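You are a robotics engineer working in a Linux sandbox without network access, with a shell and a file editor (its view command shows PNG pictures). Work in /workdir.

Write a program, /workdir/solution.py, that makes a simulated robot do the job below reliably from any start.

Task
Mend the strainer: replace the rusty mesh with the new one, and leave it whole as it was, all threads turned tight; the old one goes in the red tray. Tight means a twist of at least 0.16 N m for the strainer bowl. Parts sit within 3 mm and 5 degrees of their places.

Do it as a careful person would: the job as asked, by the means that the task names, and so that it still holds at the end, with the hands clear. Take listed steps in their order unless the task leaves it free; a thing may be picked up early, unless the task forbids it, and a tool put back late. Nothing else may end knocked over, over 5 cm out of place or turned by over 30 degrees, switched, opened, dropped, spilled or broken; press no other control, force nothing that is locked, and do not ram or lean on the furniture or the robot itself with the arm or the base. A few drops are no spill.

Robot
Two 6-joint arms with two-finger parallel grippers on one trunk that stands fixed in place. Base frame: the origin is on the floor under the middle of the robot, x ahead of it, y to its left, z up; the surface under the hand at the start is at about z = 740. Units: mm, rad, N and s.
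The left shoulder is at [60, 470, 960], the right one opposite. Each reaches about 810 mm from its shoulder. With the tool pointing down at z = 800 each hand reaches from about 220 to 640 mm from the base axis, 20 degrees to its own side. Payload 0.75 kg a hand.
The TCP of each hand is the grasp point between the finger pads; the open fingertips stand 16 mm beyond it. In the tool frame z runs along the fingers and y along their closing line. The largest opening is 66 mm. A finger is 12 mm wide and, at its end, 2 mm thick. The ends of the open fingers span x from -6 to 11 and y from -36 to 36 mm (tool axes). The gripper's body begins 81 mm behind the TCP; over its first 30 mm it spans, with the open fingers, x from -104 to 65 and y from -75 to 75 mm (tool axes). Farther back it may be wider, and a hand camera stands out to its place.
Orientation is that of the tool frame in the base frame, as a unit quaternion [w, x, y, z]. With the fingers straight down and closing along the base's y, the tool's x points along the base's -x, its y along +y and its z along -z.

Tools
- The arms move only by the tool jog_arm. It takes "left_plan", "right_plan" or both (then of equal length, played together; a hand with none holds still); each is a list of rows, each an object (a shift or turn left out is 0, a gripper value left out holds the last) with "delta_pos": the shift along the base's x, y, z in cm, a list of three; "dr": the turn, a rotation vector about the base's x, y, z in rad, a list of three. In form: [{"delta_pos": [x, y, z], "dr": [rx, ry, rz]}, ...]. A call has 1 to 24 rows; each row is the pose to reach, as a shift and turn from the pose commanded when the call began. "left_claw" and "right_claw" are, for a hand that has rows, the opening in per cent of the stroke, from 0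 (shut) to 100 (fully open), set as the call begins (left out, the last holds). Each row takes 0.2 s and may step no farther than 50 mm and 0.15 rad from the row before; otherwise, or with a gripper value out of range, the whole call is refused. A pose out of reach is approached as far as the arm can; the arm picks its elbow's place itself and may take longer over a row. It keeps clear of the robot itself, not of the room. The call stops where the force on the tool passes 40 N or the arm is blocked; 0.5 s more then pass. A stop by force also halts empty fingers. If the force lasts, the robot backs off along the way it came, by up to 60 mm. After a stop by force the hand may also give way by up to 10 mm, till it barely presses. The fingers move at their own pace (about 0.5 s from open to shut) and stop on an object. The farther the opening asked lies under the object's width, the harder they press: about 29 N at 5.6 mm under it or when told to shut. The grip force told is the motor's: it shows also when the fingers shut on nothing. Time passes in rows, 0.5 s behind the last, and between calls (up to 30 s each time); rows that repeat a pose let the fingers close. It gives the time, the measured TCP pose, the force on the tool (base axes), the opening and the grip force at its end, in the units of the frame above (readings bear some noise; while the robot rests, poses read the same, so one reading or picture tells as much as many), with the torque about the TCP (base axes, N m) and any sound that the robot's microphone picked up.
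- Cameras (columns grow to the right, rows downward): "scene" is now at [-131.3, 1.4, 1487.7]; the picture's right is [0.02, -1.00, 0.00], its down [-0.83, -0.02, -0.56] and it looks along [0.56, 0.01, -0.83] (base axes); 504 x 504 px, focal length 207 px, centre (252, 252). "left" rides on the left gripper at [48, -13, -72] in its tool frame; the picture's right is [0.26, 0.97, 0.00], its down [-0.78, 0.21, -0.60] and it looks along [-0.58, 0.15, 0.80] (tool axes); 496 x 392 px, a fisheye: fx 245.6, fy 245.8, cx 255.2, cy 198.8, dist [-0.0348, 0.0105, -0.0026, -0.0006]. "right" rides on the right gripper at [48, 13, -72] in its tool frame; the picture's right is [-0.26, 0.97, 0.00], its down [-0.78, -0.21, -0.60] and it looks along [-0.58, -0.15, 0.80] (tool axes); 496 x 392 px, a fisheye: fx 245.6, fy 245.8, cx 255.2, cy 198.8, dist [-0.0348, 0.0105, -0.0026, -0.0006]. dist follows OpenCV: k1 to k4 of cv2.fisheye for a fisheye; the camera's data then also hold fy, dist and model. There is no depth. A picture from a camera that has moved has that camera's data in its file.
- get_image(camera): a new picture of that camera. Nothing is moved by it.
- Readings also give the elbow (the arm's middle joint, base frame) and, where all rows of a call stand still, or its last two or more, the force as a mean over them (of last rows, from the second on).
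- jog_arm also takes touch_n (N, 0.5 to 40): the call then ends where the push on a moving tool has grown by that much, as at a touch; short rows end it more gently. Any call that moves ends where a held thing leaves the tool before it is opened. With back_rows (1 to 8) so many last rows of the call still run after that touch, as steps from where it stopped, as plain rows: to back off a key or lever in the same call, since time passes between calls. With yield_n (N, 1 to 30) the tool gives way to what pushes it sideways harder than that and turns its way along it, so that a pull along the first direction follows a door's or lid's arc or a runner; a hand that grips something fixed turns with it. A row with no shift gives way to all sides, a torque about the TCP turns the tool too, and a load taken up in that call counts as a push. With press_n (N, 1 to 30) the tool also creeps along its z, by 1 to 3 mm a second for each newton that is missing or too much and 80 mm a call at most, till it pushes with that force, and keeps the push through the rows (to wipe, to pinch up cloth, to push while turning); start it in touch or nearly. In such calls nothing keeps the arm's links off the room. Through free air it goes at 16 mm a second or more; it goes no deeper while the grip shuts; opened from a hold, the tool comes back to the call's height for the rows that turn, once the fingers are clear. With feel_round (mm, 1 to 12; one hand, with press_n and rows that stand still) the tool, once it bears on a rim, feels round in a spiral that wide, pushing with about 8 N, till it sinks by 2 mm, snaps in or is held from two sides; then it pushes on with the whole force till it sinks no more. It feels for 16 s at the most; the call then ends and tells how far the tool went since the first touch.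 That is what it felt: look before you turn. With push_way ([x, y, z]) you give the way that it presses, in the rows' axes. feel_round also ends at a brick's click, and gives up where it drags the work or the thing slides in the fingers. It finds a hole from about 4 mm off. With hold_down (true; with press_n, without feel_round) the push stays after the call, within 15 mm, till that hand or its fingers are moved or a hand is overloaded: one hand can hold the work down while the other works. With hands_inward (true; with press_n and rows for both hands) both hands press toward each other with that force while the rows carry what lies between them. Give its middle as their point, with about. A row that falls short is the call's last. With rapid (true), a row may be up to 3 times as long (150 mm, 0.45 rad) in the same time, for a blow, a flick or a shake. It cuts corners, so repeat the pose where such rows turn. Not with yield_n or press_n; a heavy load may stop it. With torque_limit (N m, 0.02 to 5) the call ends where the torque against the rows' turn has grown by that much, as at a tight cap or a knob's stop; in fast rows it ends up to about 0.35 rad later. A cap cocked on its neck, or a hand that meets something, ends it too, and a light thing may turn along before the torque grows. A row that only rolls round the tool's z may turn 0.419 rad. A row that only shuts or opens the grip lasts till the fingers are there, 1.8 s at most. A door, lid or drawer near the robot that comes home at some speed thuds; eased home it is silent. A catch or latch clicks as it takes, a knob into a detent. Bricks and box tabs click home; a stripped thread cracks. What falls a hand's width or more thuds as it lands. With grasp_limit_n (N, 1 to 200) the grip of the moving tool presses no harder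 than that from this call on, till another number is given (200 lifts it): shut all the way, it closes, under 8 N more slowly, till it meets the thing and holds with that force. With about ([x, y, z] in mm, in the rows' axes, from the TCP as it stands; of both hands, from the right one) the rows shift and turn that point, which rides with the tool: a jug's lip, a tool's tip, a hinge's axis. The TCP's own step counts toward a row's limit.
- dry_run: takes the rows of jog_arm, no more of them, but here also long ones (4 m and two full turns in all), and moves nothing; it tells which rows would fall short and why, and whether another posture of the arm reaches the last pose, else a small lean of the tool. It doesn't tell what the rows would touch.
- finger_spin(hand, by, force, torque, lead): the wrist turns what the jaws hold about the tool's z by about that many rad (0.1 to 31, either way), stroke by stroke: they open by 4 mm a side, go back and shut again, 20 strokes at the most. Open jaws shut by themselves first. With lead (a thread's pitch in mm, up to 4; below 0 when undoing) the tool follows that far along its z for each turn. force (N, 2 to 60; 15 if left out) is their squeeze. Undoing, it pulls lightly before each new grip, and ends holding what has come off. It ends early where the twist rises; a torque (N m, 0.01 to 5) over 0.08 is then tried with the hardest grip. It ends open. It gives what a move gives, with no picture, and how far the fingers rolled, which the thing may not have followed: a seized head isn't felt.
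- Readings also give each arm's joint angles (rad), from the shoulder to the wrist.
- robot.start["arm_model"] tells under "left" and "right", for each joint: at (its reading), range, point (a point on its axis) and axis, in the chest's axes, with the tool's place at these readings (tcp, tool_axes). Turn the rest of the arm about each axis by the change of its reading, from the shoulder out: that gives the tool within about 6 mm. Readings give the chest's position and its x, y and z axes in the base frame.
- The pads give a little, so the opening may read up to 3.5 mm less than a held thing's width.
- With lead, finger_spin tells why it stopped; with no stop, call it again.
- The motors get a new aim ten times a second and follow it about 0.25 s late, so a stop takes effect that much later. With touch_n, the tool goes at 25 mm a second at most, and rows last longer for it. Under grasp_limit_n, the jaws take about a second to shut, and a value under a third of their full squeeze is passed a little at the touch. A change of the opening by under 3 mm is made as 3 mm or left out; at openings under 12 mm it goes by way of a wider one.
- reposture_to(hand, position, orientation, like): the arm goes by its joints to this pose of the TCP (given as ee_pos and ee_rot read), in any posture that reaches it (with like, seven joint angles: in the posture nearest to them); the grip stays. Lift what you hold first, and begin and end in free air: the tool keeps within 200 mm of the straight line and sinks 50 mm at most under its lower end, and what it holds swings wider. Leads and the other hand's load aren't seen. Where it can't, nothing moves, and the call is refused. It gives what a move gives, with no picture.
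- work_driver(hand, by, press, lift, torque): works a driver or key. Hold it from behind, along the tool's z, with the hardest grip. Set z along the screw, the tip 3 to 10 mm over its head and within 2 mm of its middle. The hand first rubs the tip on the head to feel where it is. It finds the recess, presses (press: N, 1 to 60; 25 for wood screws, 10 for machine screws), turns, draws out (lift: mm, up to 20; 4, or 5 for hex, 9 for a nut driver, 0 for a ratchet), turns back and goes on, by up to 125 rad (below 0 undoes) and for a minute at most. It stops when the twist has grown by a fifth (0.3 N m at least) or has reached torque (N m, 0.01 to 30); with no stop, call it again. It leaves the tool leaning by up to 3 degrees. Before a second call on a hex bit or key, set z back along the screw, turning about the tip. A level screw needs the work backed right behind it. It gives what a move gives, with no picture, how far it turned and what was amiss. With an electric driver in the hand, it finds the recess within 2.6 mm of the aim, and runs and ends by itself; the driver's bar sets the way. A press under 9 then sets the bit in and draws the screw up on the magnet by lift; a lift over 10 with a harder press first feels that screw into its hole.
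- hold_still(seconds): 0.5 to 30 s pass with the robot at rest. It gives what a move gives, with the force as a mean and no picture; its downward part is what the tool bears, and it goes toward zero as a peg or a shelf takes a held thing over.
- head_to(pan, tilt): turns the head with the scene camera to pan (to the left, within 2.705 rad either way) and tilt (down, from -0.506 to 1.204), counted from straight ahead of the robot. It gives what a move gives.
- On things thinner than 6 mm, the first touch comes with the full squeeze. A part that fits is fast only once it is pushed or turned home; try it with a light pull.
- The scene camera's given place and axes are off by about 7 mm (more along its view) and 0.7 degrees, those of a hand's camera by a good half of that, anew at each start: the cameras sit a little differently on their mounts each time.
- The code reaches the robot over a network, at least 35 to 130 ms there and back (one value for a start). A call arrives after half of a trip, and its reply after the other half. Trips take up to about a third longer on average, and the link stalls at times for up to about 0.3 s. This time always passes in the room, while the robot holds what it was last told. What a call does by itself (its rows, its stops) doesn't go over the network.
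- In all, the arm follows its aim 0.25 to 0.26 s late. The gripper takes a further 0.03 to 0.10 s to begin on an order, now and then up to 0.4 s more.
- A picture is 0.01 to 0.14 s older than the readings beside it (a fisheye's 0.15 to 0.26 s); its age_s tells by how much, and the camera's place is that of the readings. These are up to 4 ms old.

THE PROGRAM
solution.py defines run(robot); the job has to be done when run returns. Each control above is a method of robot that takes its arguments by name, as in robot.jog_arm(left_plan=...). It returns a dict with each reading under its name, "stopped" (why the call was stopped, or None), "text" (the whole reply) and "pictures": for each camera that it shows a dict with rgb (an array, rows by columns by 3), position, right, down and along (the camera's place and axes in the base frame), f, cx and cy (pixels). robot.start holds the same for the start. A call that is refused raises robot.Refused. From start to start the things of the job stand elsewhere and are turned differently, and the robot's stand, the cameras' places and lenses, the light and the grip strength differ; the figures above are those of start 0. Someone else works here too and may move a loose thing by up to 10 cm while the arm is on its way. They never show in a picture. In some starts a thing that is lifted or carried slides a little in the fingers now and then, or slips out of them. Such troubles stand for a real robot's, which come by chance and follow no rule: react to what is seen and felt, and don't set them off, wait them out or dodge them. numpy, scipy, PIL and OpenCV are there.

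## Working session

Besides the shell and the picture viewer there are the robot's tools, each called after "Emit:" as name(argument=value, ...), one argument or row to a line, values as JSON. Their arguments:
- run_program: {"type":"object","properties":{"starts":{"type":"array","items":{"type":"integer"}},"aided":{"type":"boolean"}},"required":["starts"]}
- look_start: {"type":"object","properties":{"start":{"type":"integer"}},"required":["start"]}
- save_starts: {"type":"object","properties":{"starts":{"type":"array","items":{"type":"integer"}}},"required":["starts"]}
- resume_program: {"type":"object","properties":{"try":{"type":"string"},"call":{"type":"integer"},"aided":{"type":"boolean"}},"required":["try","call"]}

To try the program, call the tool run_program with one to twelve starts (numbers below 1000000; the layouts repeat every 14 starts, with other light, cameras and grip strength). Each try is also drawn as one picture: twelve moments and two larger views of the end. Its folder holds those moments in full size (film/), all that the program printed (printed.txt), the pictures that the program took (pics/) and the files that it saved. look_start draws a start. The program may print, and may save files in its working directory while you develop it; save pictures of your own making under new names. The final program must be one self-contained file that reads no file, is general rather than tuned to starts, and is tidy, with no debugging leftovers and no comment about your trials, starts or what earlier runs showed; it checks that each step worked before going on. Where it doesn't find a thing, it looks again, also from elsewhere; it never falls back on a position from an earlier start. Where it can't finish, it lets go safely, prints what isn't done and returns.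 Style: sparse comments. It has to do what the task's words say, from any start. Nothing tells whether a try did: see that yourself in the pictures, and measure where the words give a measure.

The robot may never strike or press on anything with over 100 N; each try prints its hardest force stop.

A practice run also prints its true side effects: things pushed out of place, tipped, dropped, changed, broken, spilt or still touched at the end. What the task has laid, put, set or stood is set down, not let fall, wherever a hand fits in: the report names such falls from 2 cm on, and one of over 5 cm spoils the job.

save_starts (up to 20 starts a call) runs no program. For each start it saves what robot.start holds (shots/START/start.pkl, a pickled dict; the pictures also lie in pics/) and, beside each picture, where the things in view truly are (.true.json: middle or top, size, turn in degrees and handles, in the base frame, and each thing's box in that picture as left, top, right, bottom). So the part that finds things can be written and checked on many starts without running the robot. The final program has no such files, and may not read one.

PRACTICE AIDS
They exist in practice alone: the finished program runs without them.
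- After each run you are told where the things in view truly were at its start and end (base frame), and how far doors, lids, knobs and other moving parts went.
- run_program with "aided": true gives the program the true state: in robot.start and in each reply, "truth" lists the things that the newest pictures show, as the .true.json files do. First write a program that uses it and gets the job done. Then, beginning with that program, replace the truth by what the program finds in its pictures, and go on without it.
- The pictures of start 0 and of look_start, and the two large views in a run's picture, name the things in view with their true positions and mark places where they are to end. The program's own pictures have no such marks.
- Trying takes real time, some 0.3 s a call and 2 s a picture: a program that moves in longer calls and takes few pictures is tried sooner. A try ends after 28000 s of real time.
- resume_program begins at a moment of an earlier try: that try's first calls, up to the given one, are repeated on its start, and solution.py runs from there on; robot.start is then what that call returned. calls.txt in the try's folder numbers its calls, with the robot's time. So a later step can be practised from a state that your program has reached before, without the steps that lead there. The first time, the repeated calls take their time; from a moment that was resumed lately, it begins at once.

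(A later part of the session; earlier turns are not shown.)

View /tmp/m.png

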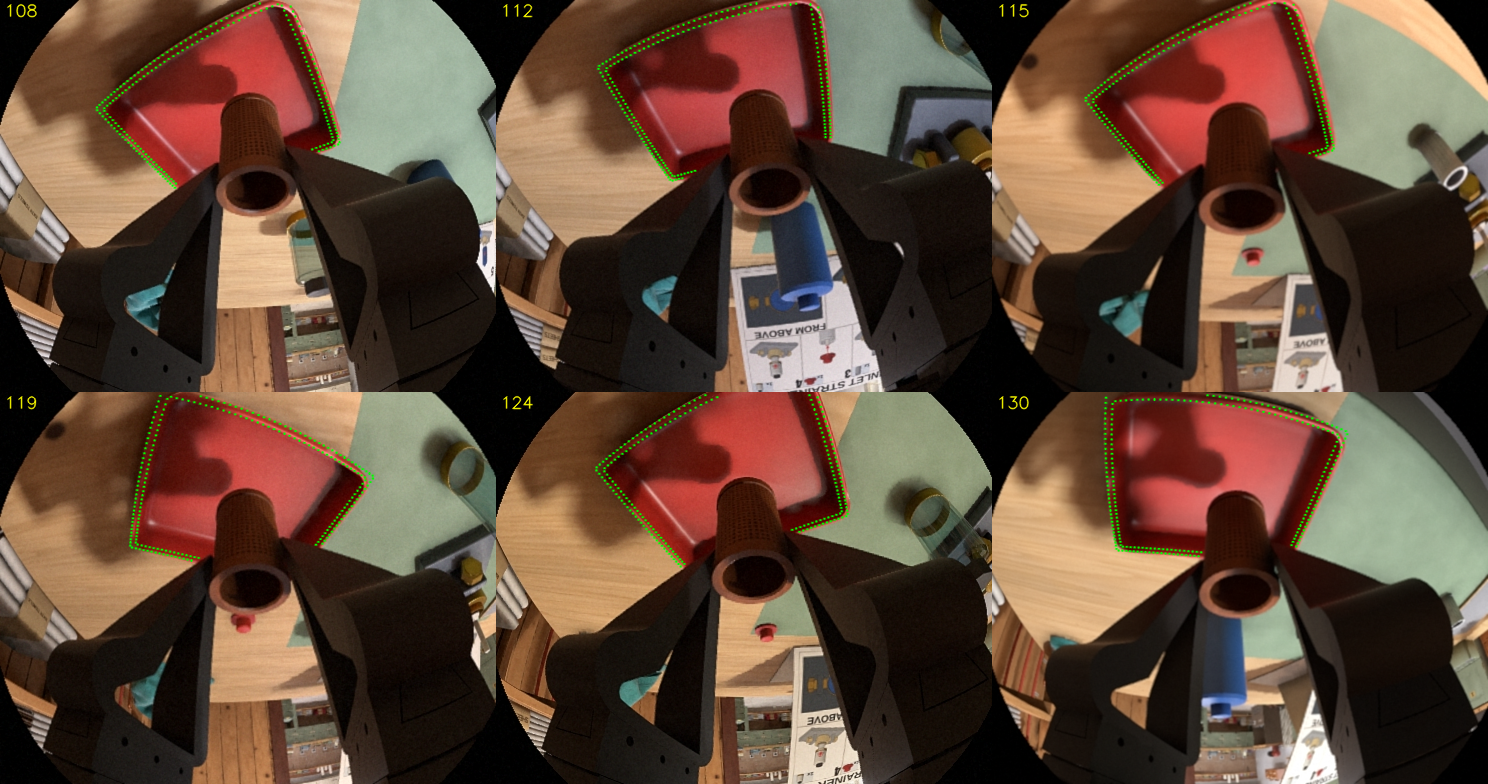

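```bash
cd /workdir && wc -l src/*.py && cat build.sh && cat src/10_geometry.py src/20_vision.py
```

```text
   80 src/10_geometry.py
  454 src/20_vision.py
  118 src/30_shapes.py
  262 src/40_arm.py
  237 src/50_bench.py
  214 src/60_hands.py
  347 src/70_job.py
   61 src/dev_base.py
   80 src/dev_proxy.py
    1 src/none.py
   23 src/x1.py
 1877 total
#!/bin/sh
# usage: build.sh [dev files...]
cd /workdir; cat src/[0-9][0-9]_*.py > solution.py
if [ $# -gt 0 ]; then cat src/dev_proxy.py >> solution.py; for f in "$@"; do cat src/$f.py >> solution.py; done; fi
python3 -m py_compile solution.py
"""Mend the strainer: take it apart, swap the rusty mesh for the new one, rebuild it."""
import copy
import math

import cv2
import numpy as np
from scipy.spatial.transform import Rotation

X, Y, Z = np.eye(3)
TABLE = 740.0


class Trouble(Exception):
    """A step did not work."""


class Stopped(Trouble):
    """A move ended early."""


def turn(vector):
    return Rotation.from_rotvec(vector).as_matrix()


def turn_of(R):
    return Rotation.from_matrix(R).as_rotvec()


def unit(v):
    return v / (np.linalg.norm(v, axis=-1, keepdims=True) + 1e-12)


def heading(yaw):
    return np.array([math.cos(yaw), math.sin(yaw), 0.0])


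def bearing(v):
    return math.atan2(v[1], v[0])


def wrap(angle, period=2 * math.pi):
    return (angle + period / 2) % period - period / 2


def between(a, b):
    """The least turn that takes direction a to direction b, as a rotation vector."""
    axis = np.cross(a, b)
    return unit(axis) * math.atan2(np.linalg.norm(axis), a @ b)


def pose(p=(0, 0, 0), R=np.eye(3)):
    T = np.eye(4)
    T[:3, :3], T[:3, 3] = R, p
    return T


def inverse(T):
    return pose(-T[:3, :3].T @ T[:3, 3], T[:3, :3].T)


def apply(T, points):
    return np.asarray(points, float) @ T[:3, :3].T + T[:3, 3]


def shifted(T, step):
    return pose(step) @ T


def attitude(yaw, tilt=0.0):
    """Tool axes: fingers down, then swung outward by tilt toward the heading yaw."""
    return turn(yaw * Z) @ turn(-tilt * Y) @ np.diag([-1.0, 1.0, -1.0])


def aligned(T, axis=Z):
    """T, turned the least way that lays its z along axis."""
    return pose(T[:3, 3], turn(between(T[:3, 2], axis)) @ T[:3, :3])


def flat(v):
    return math.hypot(v[0], v[1])


# ---------------------------------------------------------------- shapes and edge fitting

class Shape:
    """Edges and solids of a thing about its z axis.

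    rims: (r, z); walls: (r, z0, z1), opaque drums; glass: clear drums;
    rings: closed polygons; boxes: (low corner, high corner), which only hide edges.
    """

    def __init__(self, rims=(), walls=(), glass=(), rings=(), boxes=()):
        self.rims, self.walls, self.glass = list(rims), list(walls), list(glass)
        self.rings, self.boxes = list(rings), list(boxes)
        lines = [self.circle(r, z) for r, z in self.rims]
        lines += [self.line(a, b) for ring in self.rings
                  for a, b in zip(ring, np.roll(ring, 1, axis=0))]
        self.fixed = lines

    @staticmethod
    def circle(r, z):
        n = max(12, int(math.pi * r))
        a = np.arange(n) * 2 * math.pi / n
        return (np.c_[r * np.cos(a), r * np.sin(a), np.full(n, z)],
                np.c_[-np.sin(a), np.cos(a), np.zeros(n)] * 2 * math.pi * r / n)

    @staticmethod
    def line(a, b):
        a, b = np.array(a, float), np.array(b, float)
        n = max(2, int(np.linalg.norm(b - a) / 3))
        return a + np.outer((np.arange(n) + 0.5) / n, b - a), np.tile((b - a) / n, (n, 1))

    def carrying(self, other, height=0.0):
        up = height * Z
        return Shape(self.rims + [(r, z + height) for r, z in other.rims],
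                     self.walls + [(r, a + height, b + height) for r, a, b in other.walls],
                     self.glass + [(r, a + height, b + height) for r, a, b in other.glass],
                     self.rings + [ring + up for ring in other.rings],
                     self.boxes + [(lo + up, hi + up) for lo, hi in other.boxes])

    def edges(self, eye):
        """Edge points that show from eye, and the step along the edge at each."""
        lines = list(self.fixed)
        for r, z0, z1 in self.walls + self.glass:
            if flat(eye) > r * 1.05:
                for side in (-1, 1):
                    foot = r * heading(bearing(eye) + side * math.acos(r / flat(eye)))
                    lines.append(self.line(foot + z0 * Z, foot + z1 * Z))
        points, steps = (np.concatenate(part) for part in zip(*lines))
        seen = ~self.hides(eye, points, -0.3)
        return points[seen], steps[seen]

    def hides(self, eye, points, margin):
        d = points - eye
        d = np.where(np.abs(d) < 1e-9, 1e-9, d)
        hidden = np.zeros(len(points), bool)
        a, b = (d[:, :2] ** 2).sum(1), d[:, :2] @ eye[:2]
        for r, z0, z1 in self.walls:
            disc = b * b - a * (eye[:2] @ eye[:2] - (r + margin) ** 2)
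            root = np.sqrt(np.maximum(disc, 0))
            u, v = (z0 - margin - eye[2]) / d[:, 2], (z1 + margin - eye[2]) / d[:, 2]
            enter = np.maximum(np.maximum((-b - root) / a, np.minimum(u, v)), 0)
            leave = np.minimum(np.minimum((-b + root) / a, np.maximum(u, v)), 1)
            hidden |= (disc > 0) & (leave > enter)
        for lo, hi in self.boxes:
            u, v = (lo - margin - eye) / d, (hi + margin - eye) / d
            enter = np.maximum(np.minimum(u, v).max(1), 0)
            hidden |= np.minimum(np.maximum(u, v).min(1), 1) > enter
        return hidden


class View:
    """A picture with its camera's pose."""

    BINS = 12

    def __init__(self, picture, T=None):
        self.lens = picture
        self.rgb = cv2.GaussianBlur(np.asarray(picture["rgb"], np.float32), (0, 0), 0.7)
        self.size = np.array(self.rgb.shape[1::-1])
        self.T = self.given(picture) if T is None else T
        self.open = np.ones(self.rgb.shape[:2], np.uint8)
        if "dist" in picture:
            v, u = np.indices(self.open.shape)
            self.open[np.hypot(u - picture["cx"], v - picture["cy"]) > 1.02 * picture["f"]] = 0
        self.open[:3] = self.open[-3:] = self.open[:, :3] = self.open[:, -3:] = 0
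        self._response, self._tints = None, {}

    @staticmethod
    def given(picture):
        u, _, v = np.linalg.svd(np.array([picture[k] for k in ("right", "down", "along")]).T)
        return pose(picture["position"], u @ v)

    def within(self, frame):
        view = copy.copy(self)
        view.T = inverse(frame) @ self.T
        return view

    def of(self, thing):
        """The view in which to look for a thing: for a mesh, with its holes filled in."""
        if thing.shape is not TUBE:
            return self
        view = copy.copy(self)
        view.rgb, view._response = cv2.morphologyEx(self.rgb, cv2.MORPH_CLOSE, np.ones((5, 5))), None
        return view

    @property
    def eye(self):
        return self.T[:3, 3]

    def stretch(self, angle):
        k, a2 = self.lens["dist"], angle * angle
        return 1 + a2 * (k[0] + a2 * (k[1] + a2 * (k[2] + a2 * k[3])))

    def project(self, points):
        q = (points - self.eye) @ self.T[:3, :3]
        if "dist" in self.lens:
            r = np.hypot(q[..., 0], q[..., 1]) + 1e-9
            angle = np.minimum(np.arctan2(r, q[..., 2]), 1.6)
            scale = angle * self.stretch(angle) / r
        else:
            scale = 1 / np.maximum(q[..., 2], 1e-3)
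        lens = self.lens
        return (q[..., :2] * scale[..., None] * [lens["f"], lens.get("fy", lens["f"])]
                + [lens["cx"], lens["cy"]])

    def ray(self, uv):
        lens = self.lens
        xy = (np.asarray(uv, float) - [lens["cx"], lens["cy"]]) / [lens["f"], lens.get("fy", lens["f"])]
        r = np.linalg.norm(xy, axis=-1, keepdims=True) + 1e-9
        angle = np.arctan(r)
        if "dist" in lens:
            for _ in range(8):
                angle = r / self.stretch(angle)
        return np.concatenate([np.sin(angle) * xy / r, np.cos(angle)], -1) @ self.T[:3, :3].T

    def on_level(self, uv, z):
        d = self.ray(uv)
        return self.eye + d * (z - self.eye[2]) / np.minimum(d[..., 2:], -1e-3)

    def pixel(self, uv):
        q = np.clip(np.rint(uv), 0, self.size - 1).astype(int)
        return q[..., 1], q[..., 0]

    def shows(self, uv):
        return self.open[self.pixel(uv)] > 0

    def colour(self, uv):
        uv = np.asarray(uv, np.float32)
        return cv2.remap(self.rgb, uv[..., 0], uv[..., 1], cv2.INTER_LINEAR,
                         borderMode=cv2.BORDER_REPLICATE)

    def outline(self, shape, T, blockers=()):
        """Model points of the visible edges, their pixels, normals and weights."""
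        points, steps = shape.edges(apply(inverse(T), self.eye))
        world = apply(T, points)
        uv = self.project(world)
        along = (self.project(apply(T, points + 0.05 * steps)) - uv) / 0.05
        seen = self.shows(uv)
        for other, at in blockers:
            back = inverse(at)
            seen &= ~other.hides(apply(back, self.eye), apply(back, world), 1.0)
        weight = np.minimum(np.linalg.norm(along, axis=1) / 4, 1.5)
        return points[seen], uv[seen], (unit(along)[:, ::-1] * [-1, 1])[seen], weight[seen]

    def crossings(self, uv, normal, span, keep=4):
        """The clearest edges across each normal: their offsets and strengths (0 to 1)."""
        s = np.arange(-span - 1.5, span + 1.6, 0.5)
        across = uv[:, None] + s[None, :, None] * normal[:, None]
        tangent = (normal[:, ::-1] * [-1, 1])[:, None]
        profile = sum(self.colour(across + k * tangent) for k in (-1.5, 0, 1.5)) / 3
        slope = np.linalg.norm(profile[:, 2:] - profile[:, :-2], axis=2)
        a, b, c = slope[:, :-2], slope[:, 1:-1], slope[:, 2:]
        floor = 2.5 + 0.03 * profile[:, 2:-2].mean(2)
        strength = np.where((b > a) & (b >= c), b ** 3 / (b ** 3 + floor ** 3), 0)
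        offset = s[2:-2] + np.clip(0.25 * (a - c) / np.minimum(a - 2 * b + c, -1e-6), -0.5, 0.5)
        best = np.argsort(-strength, axis=1)[:, :keep]
        return np.take_along_axis(offset, best, 1), np.take_along_axis(strength, best, 1)

    def response(self):
        """For each edge direction, a smooth map of how well the picture shows such an edge."""
        if self._response is None:
            gx, gy = (cv2.Sobel(self.rgb, cv2.CV_32F, dx, 1 - dx) / 8 for dx in (1, 0))
            xx, xy, yy = (cv2.GaussianBlur((a * b).sum(2), (0, 0), 0.8)
                          for a, b in ((gx, gx), (gx, gy), (gy, gy)))
            energy = xx + yy
            norm = energy + 0.5 * cv2.GaussianBlur(energy, (0, 0), 3) + (2.5 + 0.03 * self.rgb.mean(2)) ** 2
            maps = []
            for k in range(self.BINS):
                c, s = math.cos(k * 2 * math.pi / self.BINS), math.sin(k * 2 * math.pi / self.BINS)
                aligned = np.maximum(((xx - yy) * c + 2 * xy * s) / (energy + 1e-6), 0)
                maps.append(cv2.GaussianBlur(aligned ** 2 * energy / norm * self.open, (0, 0), 1.0))
            self._response = np.array(maps)
        return self._response

    def slide(self, uv, normal, weight, shifts):
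        """Edge support for an outline at each of several pixel shifts."""
        bins = np.rint(np.arctan2(normal[:, 1], normal[:, 0]) * self.BINS / math.pi).astype(int)
        rows, cols = self.pixel(uv[None] + shifts[:, None])
        return self.response()[bins % self.BINS, rows, cols] @ weight / (weight.sum() + 5)

    def tint(self, thing):
        if thing.tint not in self._tints:
            mask = (thing.tint(self.rgb) * self.open).astype(np.float32)
            self._tints[thing.tint] = cv2.GaussianBlur(mask, (0, 0), 0.6)
        return self._tints[thing.tint]

    def tinted(self, tint, marks, shifts):
        """How well the better half of the marks fall on the tint, at each pixel shift."""
        values = tint[self.pixel(self.project(marks)[None] + shifts[:, None])]
        return np.sort(values, 1)[:, len(marks) // 2:].mean(1)


class Fit:
    """score: the share of the outline that lies on edges; weakest: that share in the worst direction."""

    def __init__(self, T, score, weakest=0.0):
        self.T, self.score, self.weakest = T, score, weakest

    @property
    def p(self):
        return self.T[:3, 3]

    @property
    def axis(self):
        return self.T[:3, 2]


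def refine(view, shape, T, spread, prior=None, blockers=(), blur=3.0):
    """Draw a shape's pose onto the picture's edges.

    spread: how far the pose may stray from the prior, as three turns about the
    shape's own axes and three shifts along the world's.
    """
    prior = T if prior is None else prior
    stiff = 1 / np.asarray(spread, float) ** 2
    for sigma in [s for s in (5.0, 3.0, 2.0, 1.3, 0.9, 0.7) if s <= blur]:
        points, uv, normal, weight = view.outline(shape, T, blockers)
        if len(points) < 8:
            return Fit(T, 0.0)
        offset, strength = view.crossings(uv, normal, math.ceil(3 * sigma))
        world = apply(T, points)
        moves = [np.cross(T[:3, k], world - T[:3, 3]) for k in range(3)] + list(np.eye(3))
        J = np.stack([((view.project(world + 1e-3 * m) - uv) * normal).sum(1) / 1e-3 for m in moves], 1)
        strayed = np.r_[turn_of(prior[:3, :3].T @ T[:3, :3]), T[:3, 3] - prior[:3, 3]]
        step = np.zeros(6)
        for _ in range(4):
            like = strength * np.exp(-0.5 * ((offset - (J @ step)[:, None]) / sigma) ** 2)
            share = like / (like.sum(1, keepdims=True) + 0.25) * weight[:, None] / (1 + sigma) ** 2
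            step = np.linalg.solve(J.T @ (J * share.sum(1)[:, None]) + np.diag(stiff),
                                   J.T @ (share * offset).sum(1) - stiff * strayed)
        T = pose(T[:3, 3] + step[3:], T[:3, :3] @ turn(step[:3]))
    support = weight * (strength * np.exp(-0.5 * (offset - (J @ step)[:, None]) ** 2)).max(1)
    shares = np.linalg.solve((normal.T * weight) @ normal + 2.5 * np.eye(2), (normal.T * support) @ normal)
    return Fit(T, support.sum() / (weight.sum() + 5), np.linalg.eigvals(shares).real.min())


def pixel_grid(radius, step):
    a = np.arange(-(radius // step), radius // step + 1) * step
    grid = np.stack(np.meshgrid(a, a), -1).reshape(-1, 2)
    return grid[np.hypot(*grid.T) <= radius]


def sweep(view, thing, guesses, radius, blockers=(), tint=None, keep=4):
    """The likeliest poses within radius (mm, level) of the guesses, by sliding their outlines."""
    found = []
    for T in guesses:
        _, uv, normal, weight = view.outline(thing.shape, T, blockers)
        if len(uv) < 8:
            continue
        marks = apply(T, thing.marks)
        anchor = marks.mean(0)
        scale = view.lens["f"] / np.linalg.norm(anchor - view.eye)
        shifts = pixel_grid(radius * scale + 2, 2 if radius * scale > 12 else 1)
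        thin = slice(None, None, 1 + len(uv) // 160)
        support = view.slide(uv[thin], normal[thin], weight[thin], shifts)
        if tint is not None:
            support = support * view.tinted(tint, marks, shifts)
        for _ in range(3 if len(guesses) < 20 else 1):
            k = support.argmax()
            moved = view.on_level(view.project(anchor) + shifts[k], anchor[2]) - anchor
            found.append((support[k], shifted(T, moved)))
            support = np.where(np.hypot(*(shifts - shifts[k]).T) < 5, -1, support)
    found.sort(key=lambda f: -f[0])
    best = []
    for _, T in found:
        if len(best) < keep and all(np.linalg.norm(T[:3, 3] - B[:3, 3]) > 3
                                    or np.abs(T[:3, :3] - B[:3, :3]).max() > 0.12 for B in best):
            best.append(T)
    return best


def polish(view, thing, guesses, spread, blockers=()):
    fits = [refine(view, thing.shape, T, spread, blockers=blockers, blur=5) for T in guesses]
    if not fits:
        return Fit(np.eye(4), 0.0)
    best = max(fits, key=lambda fit: fit.score)
    return refine(view, thing.shape, best.T, spread, blockers=blockers, blur=2)


def track(view, thing, T, radius=8.0, blockers=(), lean=0.05):
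    """A thing's pose, where it is known to within about radius."""
    guesses = [shifted(T @ pose(R=turn(yaw * Z)), dz * Z)
               for yaw in thing.turns for dz in ((-10, 0, 10) if radius > 25 else (0,))]
    spread = [lean, lean, thing.spin, 10, 10, 8]
    return polish(view, thing, sweep(view, thing, guesses, radius, blockers, keep=3 + len(thing.turns)), spread, blockers)


def revisit(view, thing, T, radii, blockers=(), lean=0.02):
    """The pose of a thing last seen at T; it counts as moved only where the picture shows that clearly."""
    spread = [lean, lean, min(thing.spin, 0.05), 2, 2, 2.5]
    fit = max((refine(view, thing.shape, T, spread, blockers=blockers, blur=blur) for blur in (2, 5)),
              key=lambda fit: fit.score)
    for radius in radii:
        moved = track(view, thing, T, radius, blockers, lean)
        if moved.weakest > fit.weakest + 0.06 and moved.score > fit.score:
            fit = moved
        if fit.score > 0.6:
            break
    return fit


def search(view, thing, allowed, blockers=()):
    """A thing's pose at any allowed place on the table, in any way that it can rest."""
    tint = view.tint(thing)
    pixels = np.argwhere(tint > 0.5)[:, ::-1]
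    guesses = []
    for rest in thing.rests:
        anchor = apply(rest, thing.marks.mean(0))
        cells = np.unique(np.rint(view.on_level(pixels, anchor[2])[:, :2] / 40), axis=0) * 40
        guesses += [shifted(rest, np.r_[cell - anchor[:2], 0]) for cell in cells[allowed(cells)]]
    fits = [polish(view, thing, [T], [0.04, 0.04, thing.spin, 10, 10, 6] if T[2, 2] > 0.9 else
                   [0.2, 0.02, thing.spin, 10, 10, 6], blockers)
            for T in sweep(view, thing, guesses, 30, blockers, tint, keep=10)]
    for fit in fits:
        fit.score = fit.weakest * likeness(view, thing, fit.T) * allowed(apply(fit.T, [thing.height / 2 * Z])[:, :2])[0]
    return max(fits, key=lambda fit: fit.score, default=Fit(np.eye(4), 0.0))


def likeness(view, thing, T):
    """From 0 to 1: the thing is well in view at T, has its tint, and stands out by it."""
    uv = view.project(apply(T, thing.shape.edges(apply(inverse(T), view.eye))[0]))
    hull = cv2.convexHull(uv.astype(np.float32))[:, 0]
    around = hull + 5 * unit(hull - hull.mean(0))
    outside = 0 if thing.tint is anything else view.tint(thing)[view.pixel(around)].mean()
    inside = view.tinted(view.tint(thing), apply(T, thing.marks), np.zeros((1, 2)))[0]
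    return min(1, 0.3 + inside) * min(1, 1.15 - outside) * min(1, 0.25 + view.shows(uv).mean())


def blue(rgb):
    r, g, b = cv2.split(rgb)
    return (b > 1.7 * r + 5) & (b > 1.2 * g)


def red(rgb):
    r, g, b = cv2.split(rgb)
    return (r > 1.55 * g + 8) & (g < 1.3 * b + 8)


def dark(rgb):
    high = rgb.max(2)
    return high < 0.55 * np.percentile(high, 75)


def anything(rgb):
    return np.ones(rgb.shape[:2], bool)


class Ground:
    """A map of where the table is bare: the smooth, warm or green areas round things that stand on it.

    room: each cell's distance from what is not bare; depth: from what stands at the back.
    """

    CELL, SIZE = 5.0, (136, 280)
    CORNER = np.array([170.0, -700.0, TABLE])

    def __init__(self, view, drums):
        self.points = self.CORNER + self.CELL * np.indices((*self.SIZE, 1))[..., 0].transpose(1, 2, 0)
        shade = np.log(view.colour(view.project(self.points)) + 15)
        slope = np.hypot(*(cv2.Sobel(shade, cv2.CV_32F, dx, 1 - dx) / 8 for dx in (1, 0))).max(2)
        gap = np.min([np.linalg.norm(self.points - place, axis=2) - radius for place, radius in drums], 0)
        near = (gap > 10) & (gap < 110)
        blueness = shade[..., 2] - shade[..., :2].max(2)
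        light = shade.max(2)
        plain = ((slope < 0.07) & (blueness < np.percentile(blueness[near], 65) + 0.09)
                 & (light > np.percentile(light[near], 65) - 0.7) & (gap > -20))
        plain = cv2.morphologyEx(plain.astype(np.uint8), cv2.MORPH_OPEN, np.ones((3, 3)))
        count, labels = cv2.connectedComponents(plain, connectivity=4)
        wanted = np.bincount(labels[near & (plain > 0)], minlength=count) > 150
        bare = cv2.morphologyEx(wanted[labels].astype(np.uint8), cv2.MORPH_CLOSE, np.ones((7, 7)))
        before = cv2.morphologyEx(np.maximum.accumulate(bare[::-1])[::-1].copy(), cv2.MORPH_CLOSE, np.ones((1, 41)))
        self.room = self.CELL * cv2.distanceTransform(np.pad(bare, 1), cv2.DIST_L2, 5)[1:-1, 1:-1]
        self.depth = self.CELL * cv2.distanceTransform(before, cv2.DIST_L2, 5)
        self.front = self.points[bare > 0, 0].min(initial=400)


# ---------------------------------------------------------------- the fingers in the picture

def finger_corners(width, side):
    """Tool-frame corners of a finger's outline: root, the tip's two ends, the back."""
    corners = np.array([[-23.35, 5.68, -45], [-2.06, 0, 16], [8.17, 0.14, 16], [13.02, 12.57, -10]])
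    return (corners + [0, width / 2, 0]) * [1, side, 1]


def mask_fingers(view, tool, width):
    for side in (-1, 1):
        root, low, high, back = finger_corners(width, side)
        chain = [low + 1.6 * (root - low), low, high, high + 2.6 * (back - high),
                 np.array([10, side * (width / 2 + 70), -70]), low + 1.6 * (root - low)]
        border = np.concatenate([np.linspace(a, b, 8) for a, b in zip(chain, chain[1:])])
        polygon = [np.rint(view.project(apply(tool, border))).astype(np.int32)]
        cv2.fillPoly(view.open, polygon, 0)
        cv2.polylines(view.open, polygon, True, 0, 4)


def find_mount(pictures, nominal, width):
    """The camera's true pose in the tool frame, from the outline of the fingers."""
    points, steps = [], []
    for side in (-1, 1):
        root, low, high, back = finger_corners(width, side)
        for a, b, start, end, n in ((high, low, 0.2, 0.8, 8), (low, root, 0.04, 1, 24), (back, high, 0, 0.95, 16)):
            points.append(a + np.outer(np.linspace(start, end, n), b - a))
            steps.append(np.tile(side * unit(b - a), (n, 1)))
    points, steps = np.concatenate(points), np.concatenate(steps)
    view = View(pictures[0], nominal)
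    view.rgb = np.mean([View(p).rgb.max(2) for p in pictures], 0)

    def outline():
        uv = view.project(points)
        return uv, unit(view.project(points + 0.1 * steps) - uv)[:, ::-1] * [-1, 1]

    normal = outline()[1]
    a = np.arange(-12, 12.1, 1.5)
    grid = np.stack(np.meshgrid(a, a, a), -1).reshape(-1, 3)
    uv = view.project(points[None] - grid[:, None])
    contrast = np.log((view.colour(uv + 3 * normal) + 10) / (view.colour(uv - 3 * normal) + 10))
    view.T = shifted(nominal, grid[np.clip(contrast, -0.6, 0.6).mean(1).argmax()])
    stiff = 0.5 / np.array([0.005] * 3 + [4.0] * 3) ** 2
    for span in (8, 6, 4, 3, 2, 2):
        uv, normal = outline()
        s = np.arange(-span - 0.5, span + 0.6, 0.5)
        profile = view.colour(uv[:, None] + s[None, :, None] * normal[:, None])
        rise = np.maximum(profile[:, 2:] - profile[:, :-2], 0)
        peak = (rise / (profile[:, :-2] + 10)).argmax(1)
        rise = rise ** 3 * (np.abs(np.arange(rise.shape[1]) - peak[:, None]) <= 4) + 1e-9
        offset = rise @ s[1:-1] / rise.sum(1)
        moves = [np.cross(points - view.eye, axis) for axis in np.eye(3)] + list(-np.eye(3))
        J = np.stack([((view.project(points + 1e-3 * m) - uv) * normal).sum(1) / 1e-3 for m in moves], 1)
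        w = (rise.max(1) > 500) / (1 + (offset / (0.3 * span)) ** 2)
        strayed = np.r_[turn_of(view.T[:3, :3] @ nominal[:3, :3].T), view.eye - nominal[:3, 3]]
        step = np.linalg.solve(J.T @ (J * w[:, None]) + np.diag(stiff), J.T @ (w * offset) - stiff * strayed)
        view.T = pose(view.eye + step[3:], turn(step[:3]) @ view.T[:3, :3])
    return view.T, w.mean()
```

```bash
cd /workdir && cat src/30_shapes.py src/40_arm.py
```

```text
# ---------------------------------------------------------------- the things (mm, from each one's foot)

def rectangle(a, b, z, x=0.0):
    return np.array([[x + a, b, z], [x - a, b, z], [x - a, -b, z], [x + a, -b, z]], float)


def octagon(r, z):
    return np.array([r * heading(k * math.pi / 4) + z * Z for k in range(8)])


def box(low, high):
    return np.array(low, float), np.array(high, float)


def on_axis(z0, z1):
    return np.outer(np.linspace(z0, z1, 8), Z)


def standing(period=0.0):
    """Poses upright on the table, through one period of the thing's turn."""
    return [pose(TABLE * Z, turn(yaw * Z)) for yaw in np.arange(0, period + 0.01, 0.2)]


def lying(radius, pitch=0.0, period=2 * math.pi):
    """Poses on its side, with the thing's x pointing up."""
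    return [pose((TABLE + radius) * Z, turn(yaw * Z) @ turn((pitch - math.pi / 2) * Y))
            for yaw in np.arange(0, period, math.pi / 8)]


class Thing:
    """marks: points that show its tint; rests: the ways in which it can rest on the table."""

    def __init__(self, name, shape, tint, marks, rests, radius, height, turns=(0.0,), spin=1e-3):
        self.name, self.shape, self.tint, self.marks, self.rests = name, shape, tint, marks, rests
        self.radius, self.height, self.turns, self.spin = radius, height, turns, spin
        self.T, self.lost = None, False


class Part(Thing):
    """A part of the strainer.

    seat, loose, entry, clear: its foot's height on the head when home, when only set on,
    where it begins to fit, and when free.
    level: that height now, while it is on the head.
    hold: the height on it that the fingertips reach down to; width: its width there.
    """

    def __init__(self, *thing, seat, loose, entry, clear, hold, width, snaps=False, **options):
        super().__init__(*thing, **options)
        self.seat, self.loose, self.entry, self.clear = seat, loose, entry, clear
        self.level, self.hold, self.width, self.snaps = seat, hold, width, snaps

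    @property
    def upright(self):
        return self.T[2, 2] > 0.9

    @property
    def middle(self):
        return apply(self.T, self.height / 2 * Z)


SEAT = 58.0
BODY = Shape(rims=[(31, SEAT), (31, 24.5)], walls=[(31, 24.5, SEAT)],
             rings=[rectangle(84.6, 59.5, 16), rectangle(85, 60, 0),
                    rectangle(6.1, 21, 51, 46.7), rectangle(6.1, 21, 51, -46.7)],
             boxes=[box((-84.6, -59.5, 0), (84.6, 59.5, 16)), box((-58, -9, 28), (58, 9, 46)),
                    box((56, -13, 24), (75, 13, 50)), box((-75, -13, 24), (-56, 13, 50)),
                    box((40.6, -21, 0), (52.8, 21, 51)), box((-52.8, -21, 0), (-40.6, 21, 51))])
BARE = BODY.carrying(Shape(rims=[(20.8, SEAT), (20.1, 67), (11, 68.3), (3.96, 119)],
                           walls=[(11, SEAT, 68.3), (3.96, 68.3, 119)], glass=[(20.1, SEAT, 67)]))
TUBE = Shape(rims=[(15, 52.3), (11.55, 52.3), (15, 0)], walls=[(14.4, 0, 52.3)])
HAT = Shape(rims=[(15.05, 4.2), (15.05, 0), (8.7, 4.2), (8.3, 17)], walls=[(15.05, 0, 4.2), (8.7, 4.2, 16)])
JAR = Shape(rims=[(25, 74.3), (25, 12), (25, 0)], walls=[(15, 79.4, 93), (22.5, 0.5, 73)], glass=[(25, 0, 74.3)],
            rings=[octagon(16.3, 93), octagon(16.3, 79.4)])
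SLEEVE = Shape(rims=[(29, 0), (29, 97.5), (27, 101), (10.4, 101), (10.3, 116)],
               walls=[(29, 0, 97.5), (10.4, 101, 115)], boxes=[box((-19, -19, 90), (19, 19, 101))])
DISH = Shape(rings=[rectangle(65, 55, 30), rectangle(61, 51, 30)])


def mesh(name):
    return Part(name, TUBE, anything, on_axis(10, 52), standing() + lying(15, period=math.pi), 15, 52.3,
                seat=SEAT, loose=SEAT, entry=68.3, clear=119, hold=34, width=28.8)


def keeper():
    return Part("keeper", HAT, red, on_axis(3, 14), standing() + lying(13.5, -0.47), 15, 17,
                seat=110.3, loose=111.3, entry=119, clear=119, hold=8.5, width=16.8, snaps=True)


def bowl():
    return Part("bowl", JAR, dark, on_axis(82, 91), standing(0.7) + lying(25), 25, 93, turns=(-0.26, 0, 0.26),
                spin=0.15, seat=SEAT, loose=64.5, entry=67, clear=128, hold=50, width=48.8)


def cover():
    return Part("cover", SLEEVE, blue, np.r_[on_axis(20, 95), octagon(18, 101)], standing() + lying(29), 29, 116,
                seat=SEAT, loose=59, entry=132.3, clear=151, hold=106, width=20.4, snaps=True)


def tray():
    return Thing("tray", DISH, red, np.r_[rectangle(45, 35, 18), rectangle(25, 20, 18)], standing(math.pi),
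                 85, 30, spin=0.15)


def head(stack):
    """The head as it looks with these parts on it."""
    shape, top, tint, marks = BARE, 119, anything, on_axis(30, 90)
    for part in stack:
        top = max(top, part.level + part.height)
        if part.shape is SLEEVE:
            shape, tint, marks = BODY.carrying(SLEEVE, part.level), blue, part.marks + SEAT * Z
        elif part.shape is JAR:
            shape = BODY.carrying(Shape(JAR.rims[:1], JAR.walls, JAR.glass), part.level)
        else:
            shape = shape.carrying(part.shape, part.level)
    return Thing("head", shape, tint, marks, standing(math.pi), 104, top, spin=0.1)


# ---------------------------------------------------------------- the arms

TIP = np.array([3.0, 0, 16])
HAND = np.array([[x, y, z] for x in np.linspace(-104, 65, 8) for y in np.linspace(-75, 75, 7) for z in (-81, -111)]
                + [[70, y, -60] for y in (-30, 0, 30)] + [[x, y, -170] for x in (-45, 45) for y in (-45, 0, 45)])
FINGERS = np.array([[x, side * y, z] for side in (-1, 1) for x, y, z in ((3, 30, 16), (12, 42, -10), (-23, 45, -45))])


class Link:
    """The robot, with its newest readings and the sounds heard since they were last cleared."""

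    def __init__(self, robot):
        self.robot, self.readings, self.sounds = robot, dict(robot.start), ""

    def call(self, name, **arguments):
        try:
            reply = getattr(self.robot, name)(**arguments)
        except self.robot.Refused as refusal:
            raise Trouble(f"{name} was refused: {refusal}") from None
        self.readings.update(reply)
        self.sounds += str(reply.get("heard") or "")
        return reply

    def picture(self, camera):
        return self.call("get_image", camera=camera)["pictures"][camera]


class Arm:
    """One arm, moved in joint terms so that the play in its joints can be led."""

    JOINTS = [0, 1, 3, 4, 5, 6]
    PLAY = np.array([2.4, 11.3, 6.8, 2.6, 2.8, 1.7]) * 1e-3
    STIFFNESS = np.array([230, 230, 230, 150, 150, 9]) * 1e3
    SAG = 4.4e-5
    STROKE = 66.0

    def __init__(self, link, side):
        self.link, self.side = link, side
        start = link.readings
        model = start["arm_model"][side]
        chest = np.array(start["chest position"], float)
        self.home = np.array(model["at"])[self.JOINTS]
        self.limits = np.array(model["range"])[self.JOINTS]
        self.pivots = np.array(model["point"])[self.JOINTS] + chest
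        self.axes = unit(np.array(model["axis"], float)[self.JOINTS])
        u, _, v = np.linalg.svd(np.array(model["tool_axes"]).T)
        self.home_tool = pose(np.array(model["tcp"]) + chest, u @ v)
        along = self.home_tool[:3, 2]
        self.axes[5], self.pivots[5] = np.sign(self.axes[5] @ along) * along, self.home_tool[:3, 3]
        self.shoulder = self.pivots[1]
        self.hand_length = np.linalg.norm(self.home_tool[:3, 3] - self.pivots[4])
        self.upper = np.linalg.norm(self.pivots[2] - self.pivots[1])
        self.fore = np.linalg.norm(self.pivots[4] - self.pivots[2])
        self.bias, self.offset, self.trim = np.zeros(6), np.zeros(3), np.zeros(6)
        self.aim = self.hung(self.q)
        self.held = self.grasp = None
        self.mount = inverse(self.reading()) @ View.given(start["pictures"][side])

    def forward(self, q):
        T, axes, pivots = np.eye(4), [], []
        for axis, pivot, R in zip(self.axes, self.pivots, turn(self.axes * (q - self.home)[:, None])):
            axes.append(T[:3, :3] @ axis)
            pivots.append(apply(T, pivot))
            T = T @ pose(pivot - R @ pivot, R)
        T = T @ self.home_tool
        return T, np.r_[np.cross(axes, T[:3, 3] - np.array(pivots)).T, np.array(axes).T]

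    def solve(self, goal, q):
        """Joint angles near q for a tool pose, or None."""
        scale = np.array([1, 1, 1, 200, 200, 200.0])
        for _ in range(30):
            T, J = self.forward(q)
            miss = np.r_[goal[:3, 3] - T[:3, 3], turn_of(goal[:3, :3] @ T[:3, :3].T)] * scale
            if np.abs(miss).max() < 0.02:
                return q
            J = J * scale[:, None]
            step = np.linalg.solve(J.T @ J + 4 * np.eye(6), J.T @ miss)
            q = q + step / max(1, np.abs(step).max() / 0.4)
        return None

    def reading(self):
        w, x, y, z = self.link.readings[self.side + "_ee_rot"]
        return pose(self.link.readings[self.side + "_ee_pos"], Rotation.from_quat([x, y, z, w]).as_matrix())

    @property
    def q(self):
        coarse = np.array(self.link.readings[self.side + "_joint angles"])[self.JOINTS]
        fine = self.solve(self.reading(), coarse)
        return coarse if fine is None else fine

    def tool_at(self, q):
        return shifted(self.forward(q + self.bias)[0], self.offset)

    @property
    def tool(self):
        return self.tool_at(self.q)

    @property
    def width(self):
        return self.link.readings[self.side + "_grip_width"]

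    def outward(self, p):
        return bearing(p - self.shoulder)

    def wrist(self, T):
        """The wrist's place from the shoulder."""
        return T[:3, 3] - self.hand_length * T[:3, 2] - self.offset - self.shoulder

    def slack(self, T):
        """How much farther the wrist could be from the shoulder."""
        bend = self.limits[2, 0] + self.bias[2]
        return math.hypot(self.upper + self.fore * math.cos(bend), self.fore * math.sin(bend)) - np.linalg.norm(self.wrist(T))

    def comfort(self, T):
        """1 where the arm is not stretched, straight at the wrist or at its own stand; below 0 where it cannot work."""
        wrist = self.wrist(T)
        far = np.linalg.norm(wrist)
        opening = math.acos(np.clip((far ** 2 + self.fore ** 2 - self.upper ** 2) / (2 * far * self.fore), -1, 1))
        pitch = math.atan2(wrist[2], flat(wrist)) - opening
        bend = np.linalg.norm(between(math.cos(pitch) * heading(bearing(wrist)) + math.sin(pitch) * Z, T[:3, 2]))
        body = apply(T, HAND)
        ahead = (body[:, 0] - np.interp(body[:, 2], [825, 865], [168, 140])).min()
        return min(1.0, (self.slack(T) - 8) / 20, (bend - 0.15) / 0.25, (1.95 - bend) / 0.2, (far - 170) / 40, ahead / 20)

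    def in_reach(self, T):
        """T, drawn toward the shoulder if it is too far."""
        while self.slack(T) < 10 and flat(self.wrist(T)) > 100:
            T = shifted(T, -3 * heading(bearing(self.wrist(T))))
        return T

    def calibrate(self, sightings):
        """Fit the joints' errors to sightings (joint readings, pose in the camera) of one upright thing."""
        spread = np.array([0.015, 0.02, 0.025, 0.045, 0.03, 0.03, 6, 6, 12, 1e3, 1e3])
        weights = np.array([1, 1, 1, 100, 100])
        x = np.zeros(11)
        for _ in range(4):
            rows, misses = [np.diag(1 / spread)], [-x / spread]
            for q, seen in sightings:
                T, J = self.forward(q + x[:6])
                thing = T @ self.mount @ seen
                point, axis = apply(thing, 100 * Z), thing[:3, 2]
                row = np.zeros((5, 11))
                row[:3, :6] = J[:3] + np.cross(J[3:].T, point - T[:3, 3]).T
                row[3:, :6] = np.cross(J[3:].T, axis).T[:2]
                row[:3, 6:9], row[:2, 9:] = np.eye(3), -np.eye(2)
                rows.append(row * weights[:, None])
                misses.append(np.r_[np.r_[x[9:], TABLE + 100] - point - x[6:9], -axis[:2]] * weights)
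            x += np.linalg.lstsq(np.concatenate(rows), np.concatenate(misses), rcond=None)[0]
        self.bias, self.offset = x[:6], x[6:9]
        return np.abs(misses[1:]).max()

    def route(self, goals, step=30.0):
        """Joint readings along straight lines through the goals; None if out of reach or the wrist would flip."""
        q = self.q + self.bias
        T, path = self.forward(q)[0], []
        for goal in goals:
            goal = shifted(goal, -self.offset)
            shift, twist = goal[:3, 3] - T[:3, 3], turn_of(goal[:3, :3] @ T[:3, :3].T)
            n = max(1, math.ceil(np.linalg.norm(shift) / step), math.ceil(np.linalg.norm(twist) / 0.1))
            for k in range(1, n + 1):
                q = self.solve(pose(T[:3, 3] + shift * k / n, turn(twist * k / n) @ T[:3, :3]), q)
                if q is None or q[4] < 0.1 or np.any(np.clip(q - self.bias, *self.limits.T) != q - self.bias):
                    return None
                path.append(q - self.bias)
            T = goal
        return path

    def hung(self, q):
        """The aim at which the joints hang at q, amid their play."""
        return q + self.trim + np.array([0, self.SAG * self.forward(q)[1][2, 1], 0, 0, 0, 0])

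    def send(self, aims, **options):
        """Command a series of joint aims."""
        rows = [self.forward(self.aim)[0]]
        for T in (self.forward(aim)[0] for aim in aims):
            last = rows[-1]
            shift, twist = T[:3, 3] - last[:3, 3], turn_of(T[:3, :3] @ last[:3, :3].T)
            rolls = np.linalg.norm(shift) < 1e-3 and np.linalg.norm(np.cross(twist, T[:3, 2])) < 1e-4
            n = max(1, math.ceil(np.linalg.norm(shift) / 48),
                    math.ceil(np.linalg.norm(twist) / (0.41 if rolls else 0.14)))
            rows += [pose(last[:3, 3] + shift * k / n, turn(twist * k / n) @ last[:3, :3]) for k in range(1, n + 1)]
        for first in range(0, len(rows) - 1, 24):
            base = rows[first]
            plan = [{"delta_pos": ((T[:3, 3] - base[:3, 3]) / 10).tolist(),
                     "dr": turn_of(T[:3, :3] @ base[:3, :3].T).tolist()} for T in rows[first + 1:first + 25]]
            reply = self.link.call("jog_arm", **{self.side + "_plan": plan}, **options)
            if reply["stopped"]:
                self.aim = (self.q + self.hung(self.q)) / 2
                raise Stopped(f"the {self.side} arm was stopped: {reply['stopped']}")
            if "out of reach" in reply["text"]:
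                self.aim = self.hung(self.q)
                if np.linalg.norm((self.forward(self.aim)[0] - rows[-1])[:3, 3]) > 20:
                    raise Stopped(f"the {self.side} arm fell short")
                return
        self.aim = aims[-1]

    def follow(self, path, free=True):
        """Run through joint readings, each joint led by its play in the way it has to go.

        After a move in free air, what is missed is taken into the trim.
        """
        q = self.q
        moving = np.abs(np.array(path) - q).max(0) > 7e-4
        path = [np.where(moving, goal, q) for goal in path]
        last = path[-1] - (path[-2] if len(path) > 1 else q)
        if np.abs(last).max() > 0.02:
            path[-1:] = [path[-1] - 0.35 * last, path[-1] - 0.08 * last, path[-1]]
        lead, aims = self.aim - self.hung(q), []
        for goal in path:
            way = np.clip((goal - q) / 3e-4, -1, 1)
            new = np.clip(lead + np.abs(way) * (np.sign(way) * self.PLAY - lead), -self.PLAY, self.PLAY)
            if not aims and np.abs(new - lead).max() > 0.006:
                aims.append(self.hung(q) + new)
            q, lead = goal, new
            aims.append(self.hung(q) + lead)
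        self.send(aims + aims[-1:] * 2)
        if free:
            miss = np.clip(q - self.q, -0.025, 0.025)
            self.trim += miss - 0.5 * np.clip(miss, -0.005, 0.005)

    def move(self, *goals, step=12.0, free=True):
        path = self.route(goals, step)
        if path is None:
            raise Trouble(f"the {self.side} arm cannot reach {np.round(goals[-1][:3, 3])}")
        self.follow(path, free)

    def miss(self, goal, point=(0, 0, 0)):
        return apply(goal, point) - apply(self.tool, point)

    def relax(self):
        """Aim at where the joints are, so that they push neither way."""
        self.send([self.hung(self.q)])

    def push(self, force):
        """Bear on what the hand touches with this force, and no more to the sides than need be."""
        q = self.q
        torque = self.forward(q)[1][:3].T @ force
        aim = self.hung(q) + torque / self.STIFFNESS + self.PLAY * np.clip(torque / 300, -1, 1)
        self.send([aim] * 3)

    def roll(self, by, pace=0.4, **options):
        """Turn the hand about its own axis; gives the twist that then works against it."""
        n = max(1, math.ceil(abs(by) / pace))
        self.send([self.aim + np.eye(6)[5] * by * k / n for k in range(1, n + 1)], **options)
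        return math.copysign(1, by) * self.link.readings[self.side + "_moment"][2]

    def grip(self, width):
        claw = float(np.clip(100 * width / self.STROKE, 0, 100))
        self.link.call("jog_arm", **{self.side + "_plan": [{}, {}], self.side + "_claw": claw})

    def spans(self, part):
        return abs(self.width - part.width) < 4

    def view(self, picture, q):
        view = View(picture, self.tool_at(q) @ self.mount)
        mask_fingers(view, self.tool_at(q), self.width)
        return view

    def look(self):
        return self.view(self.link.picture(self.side), self.q)
```

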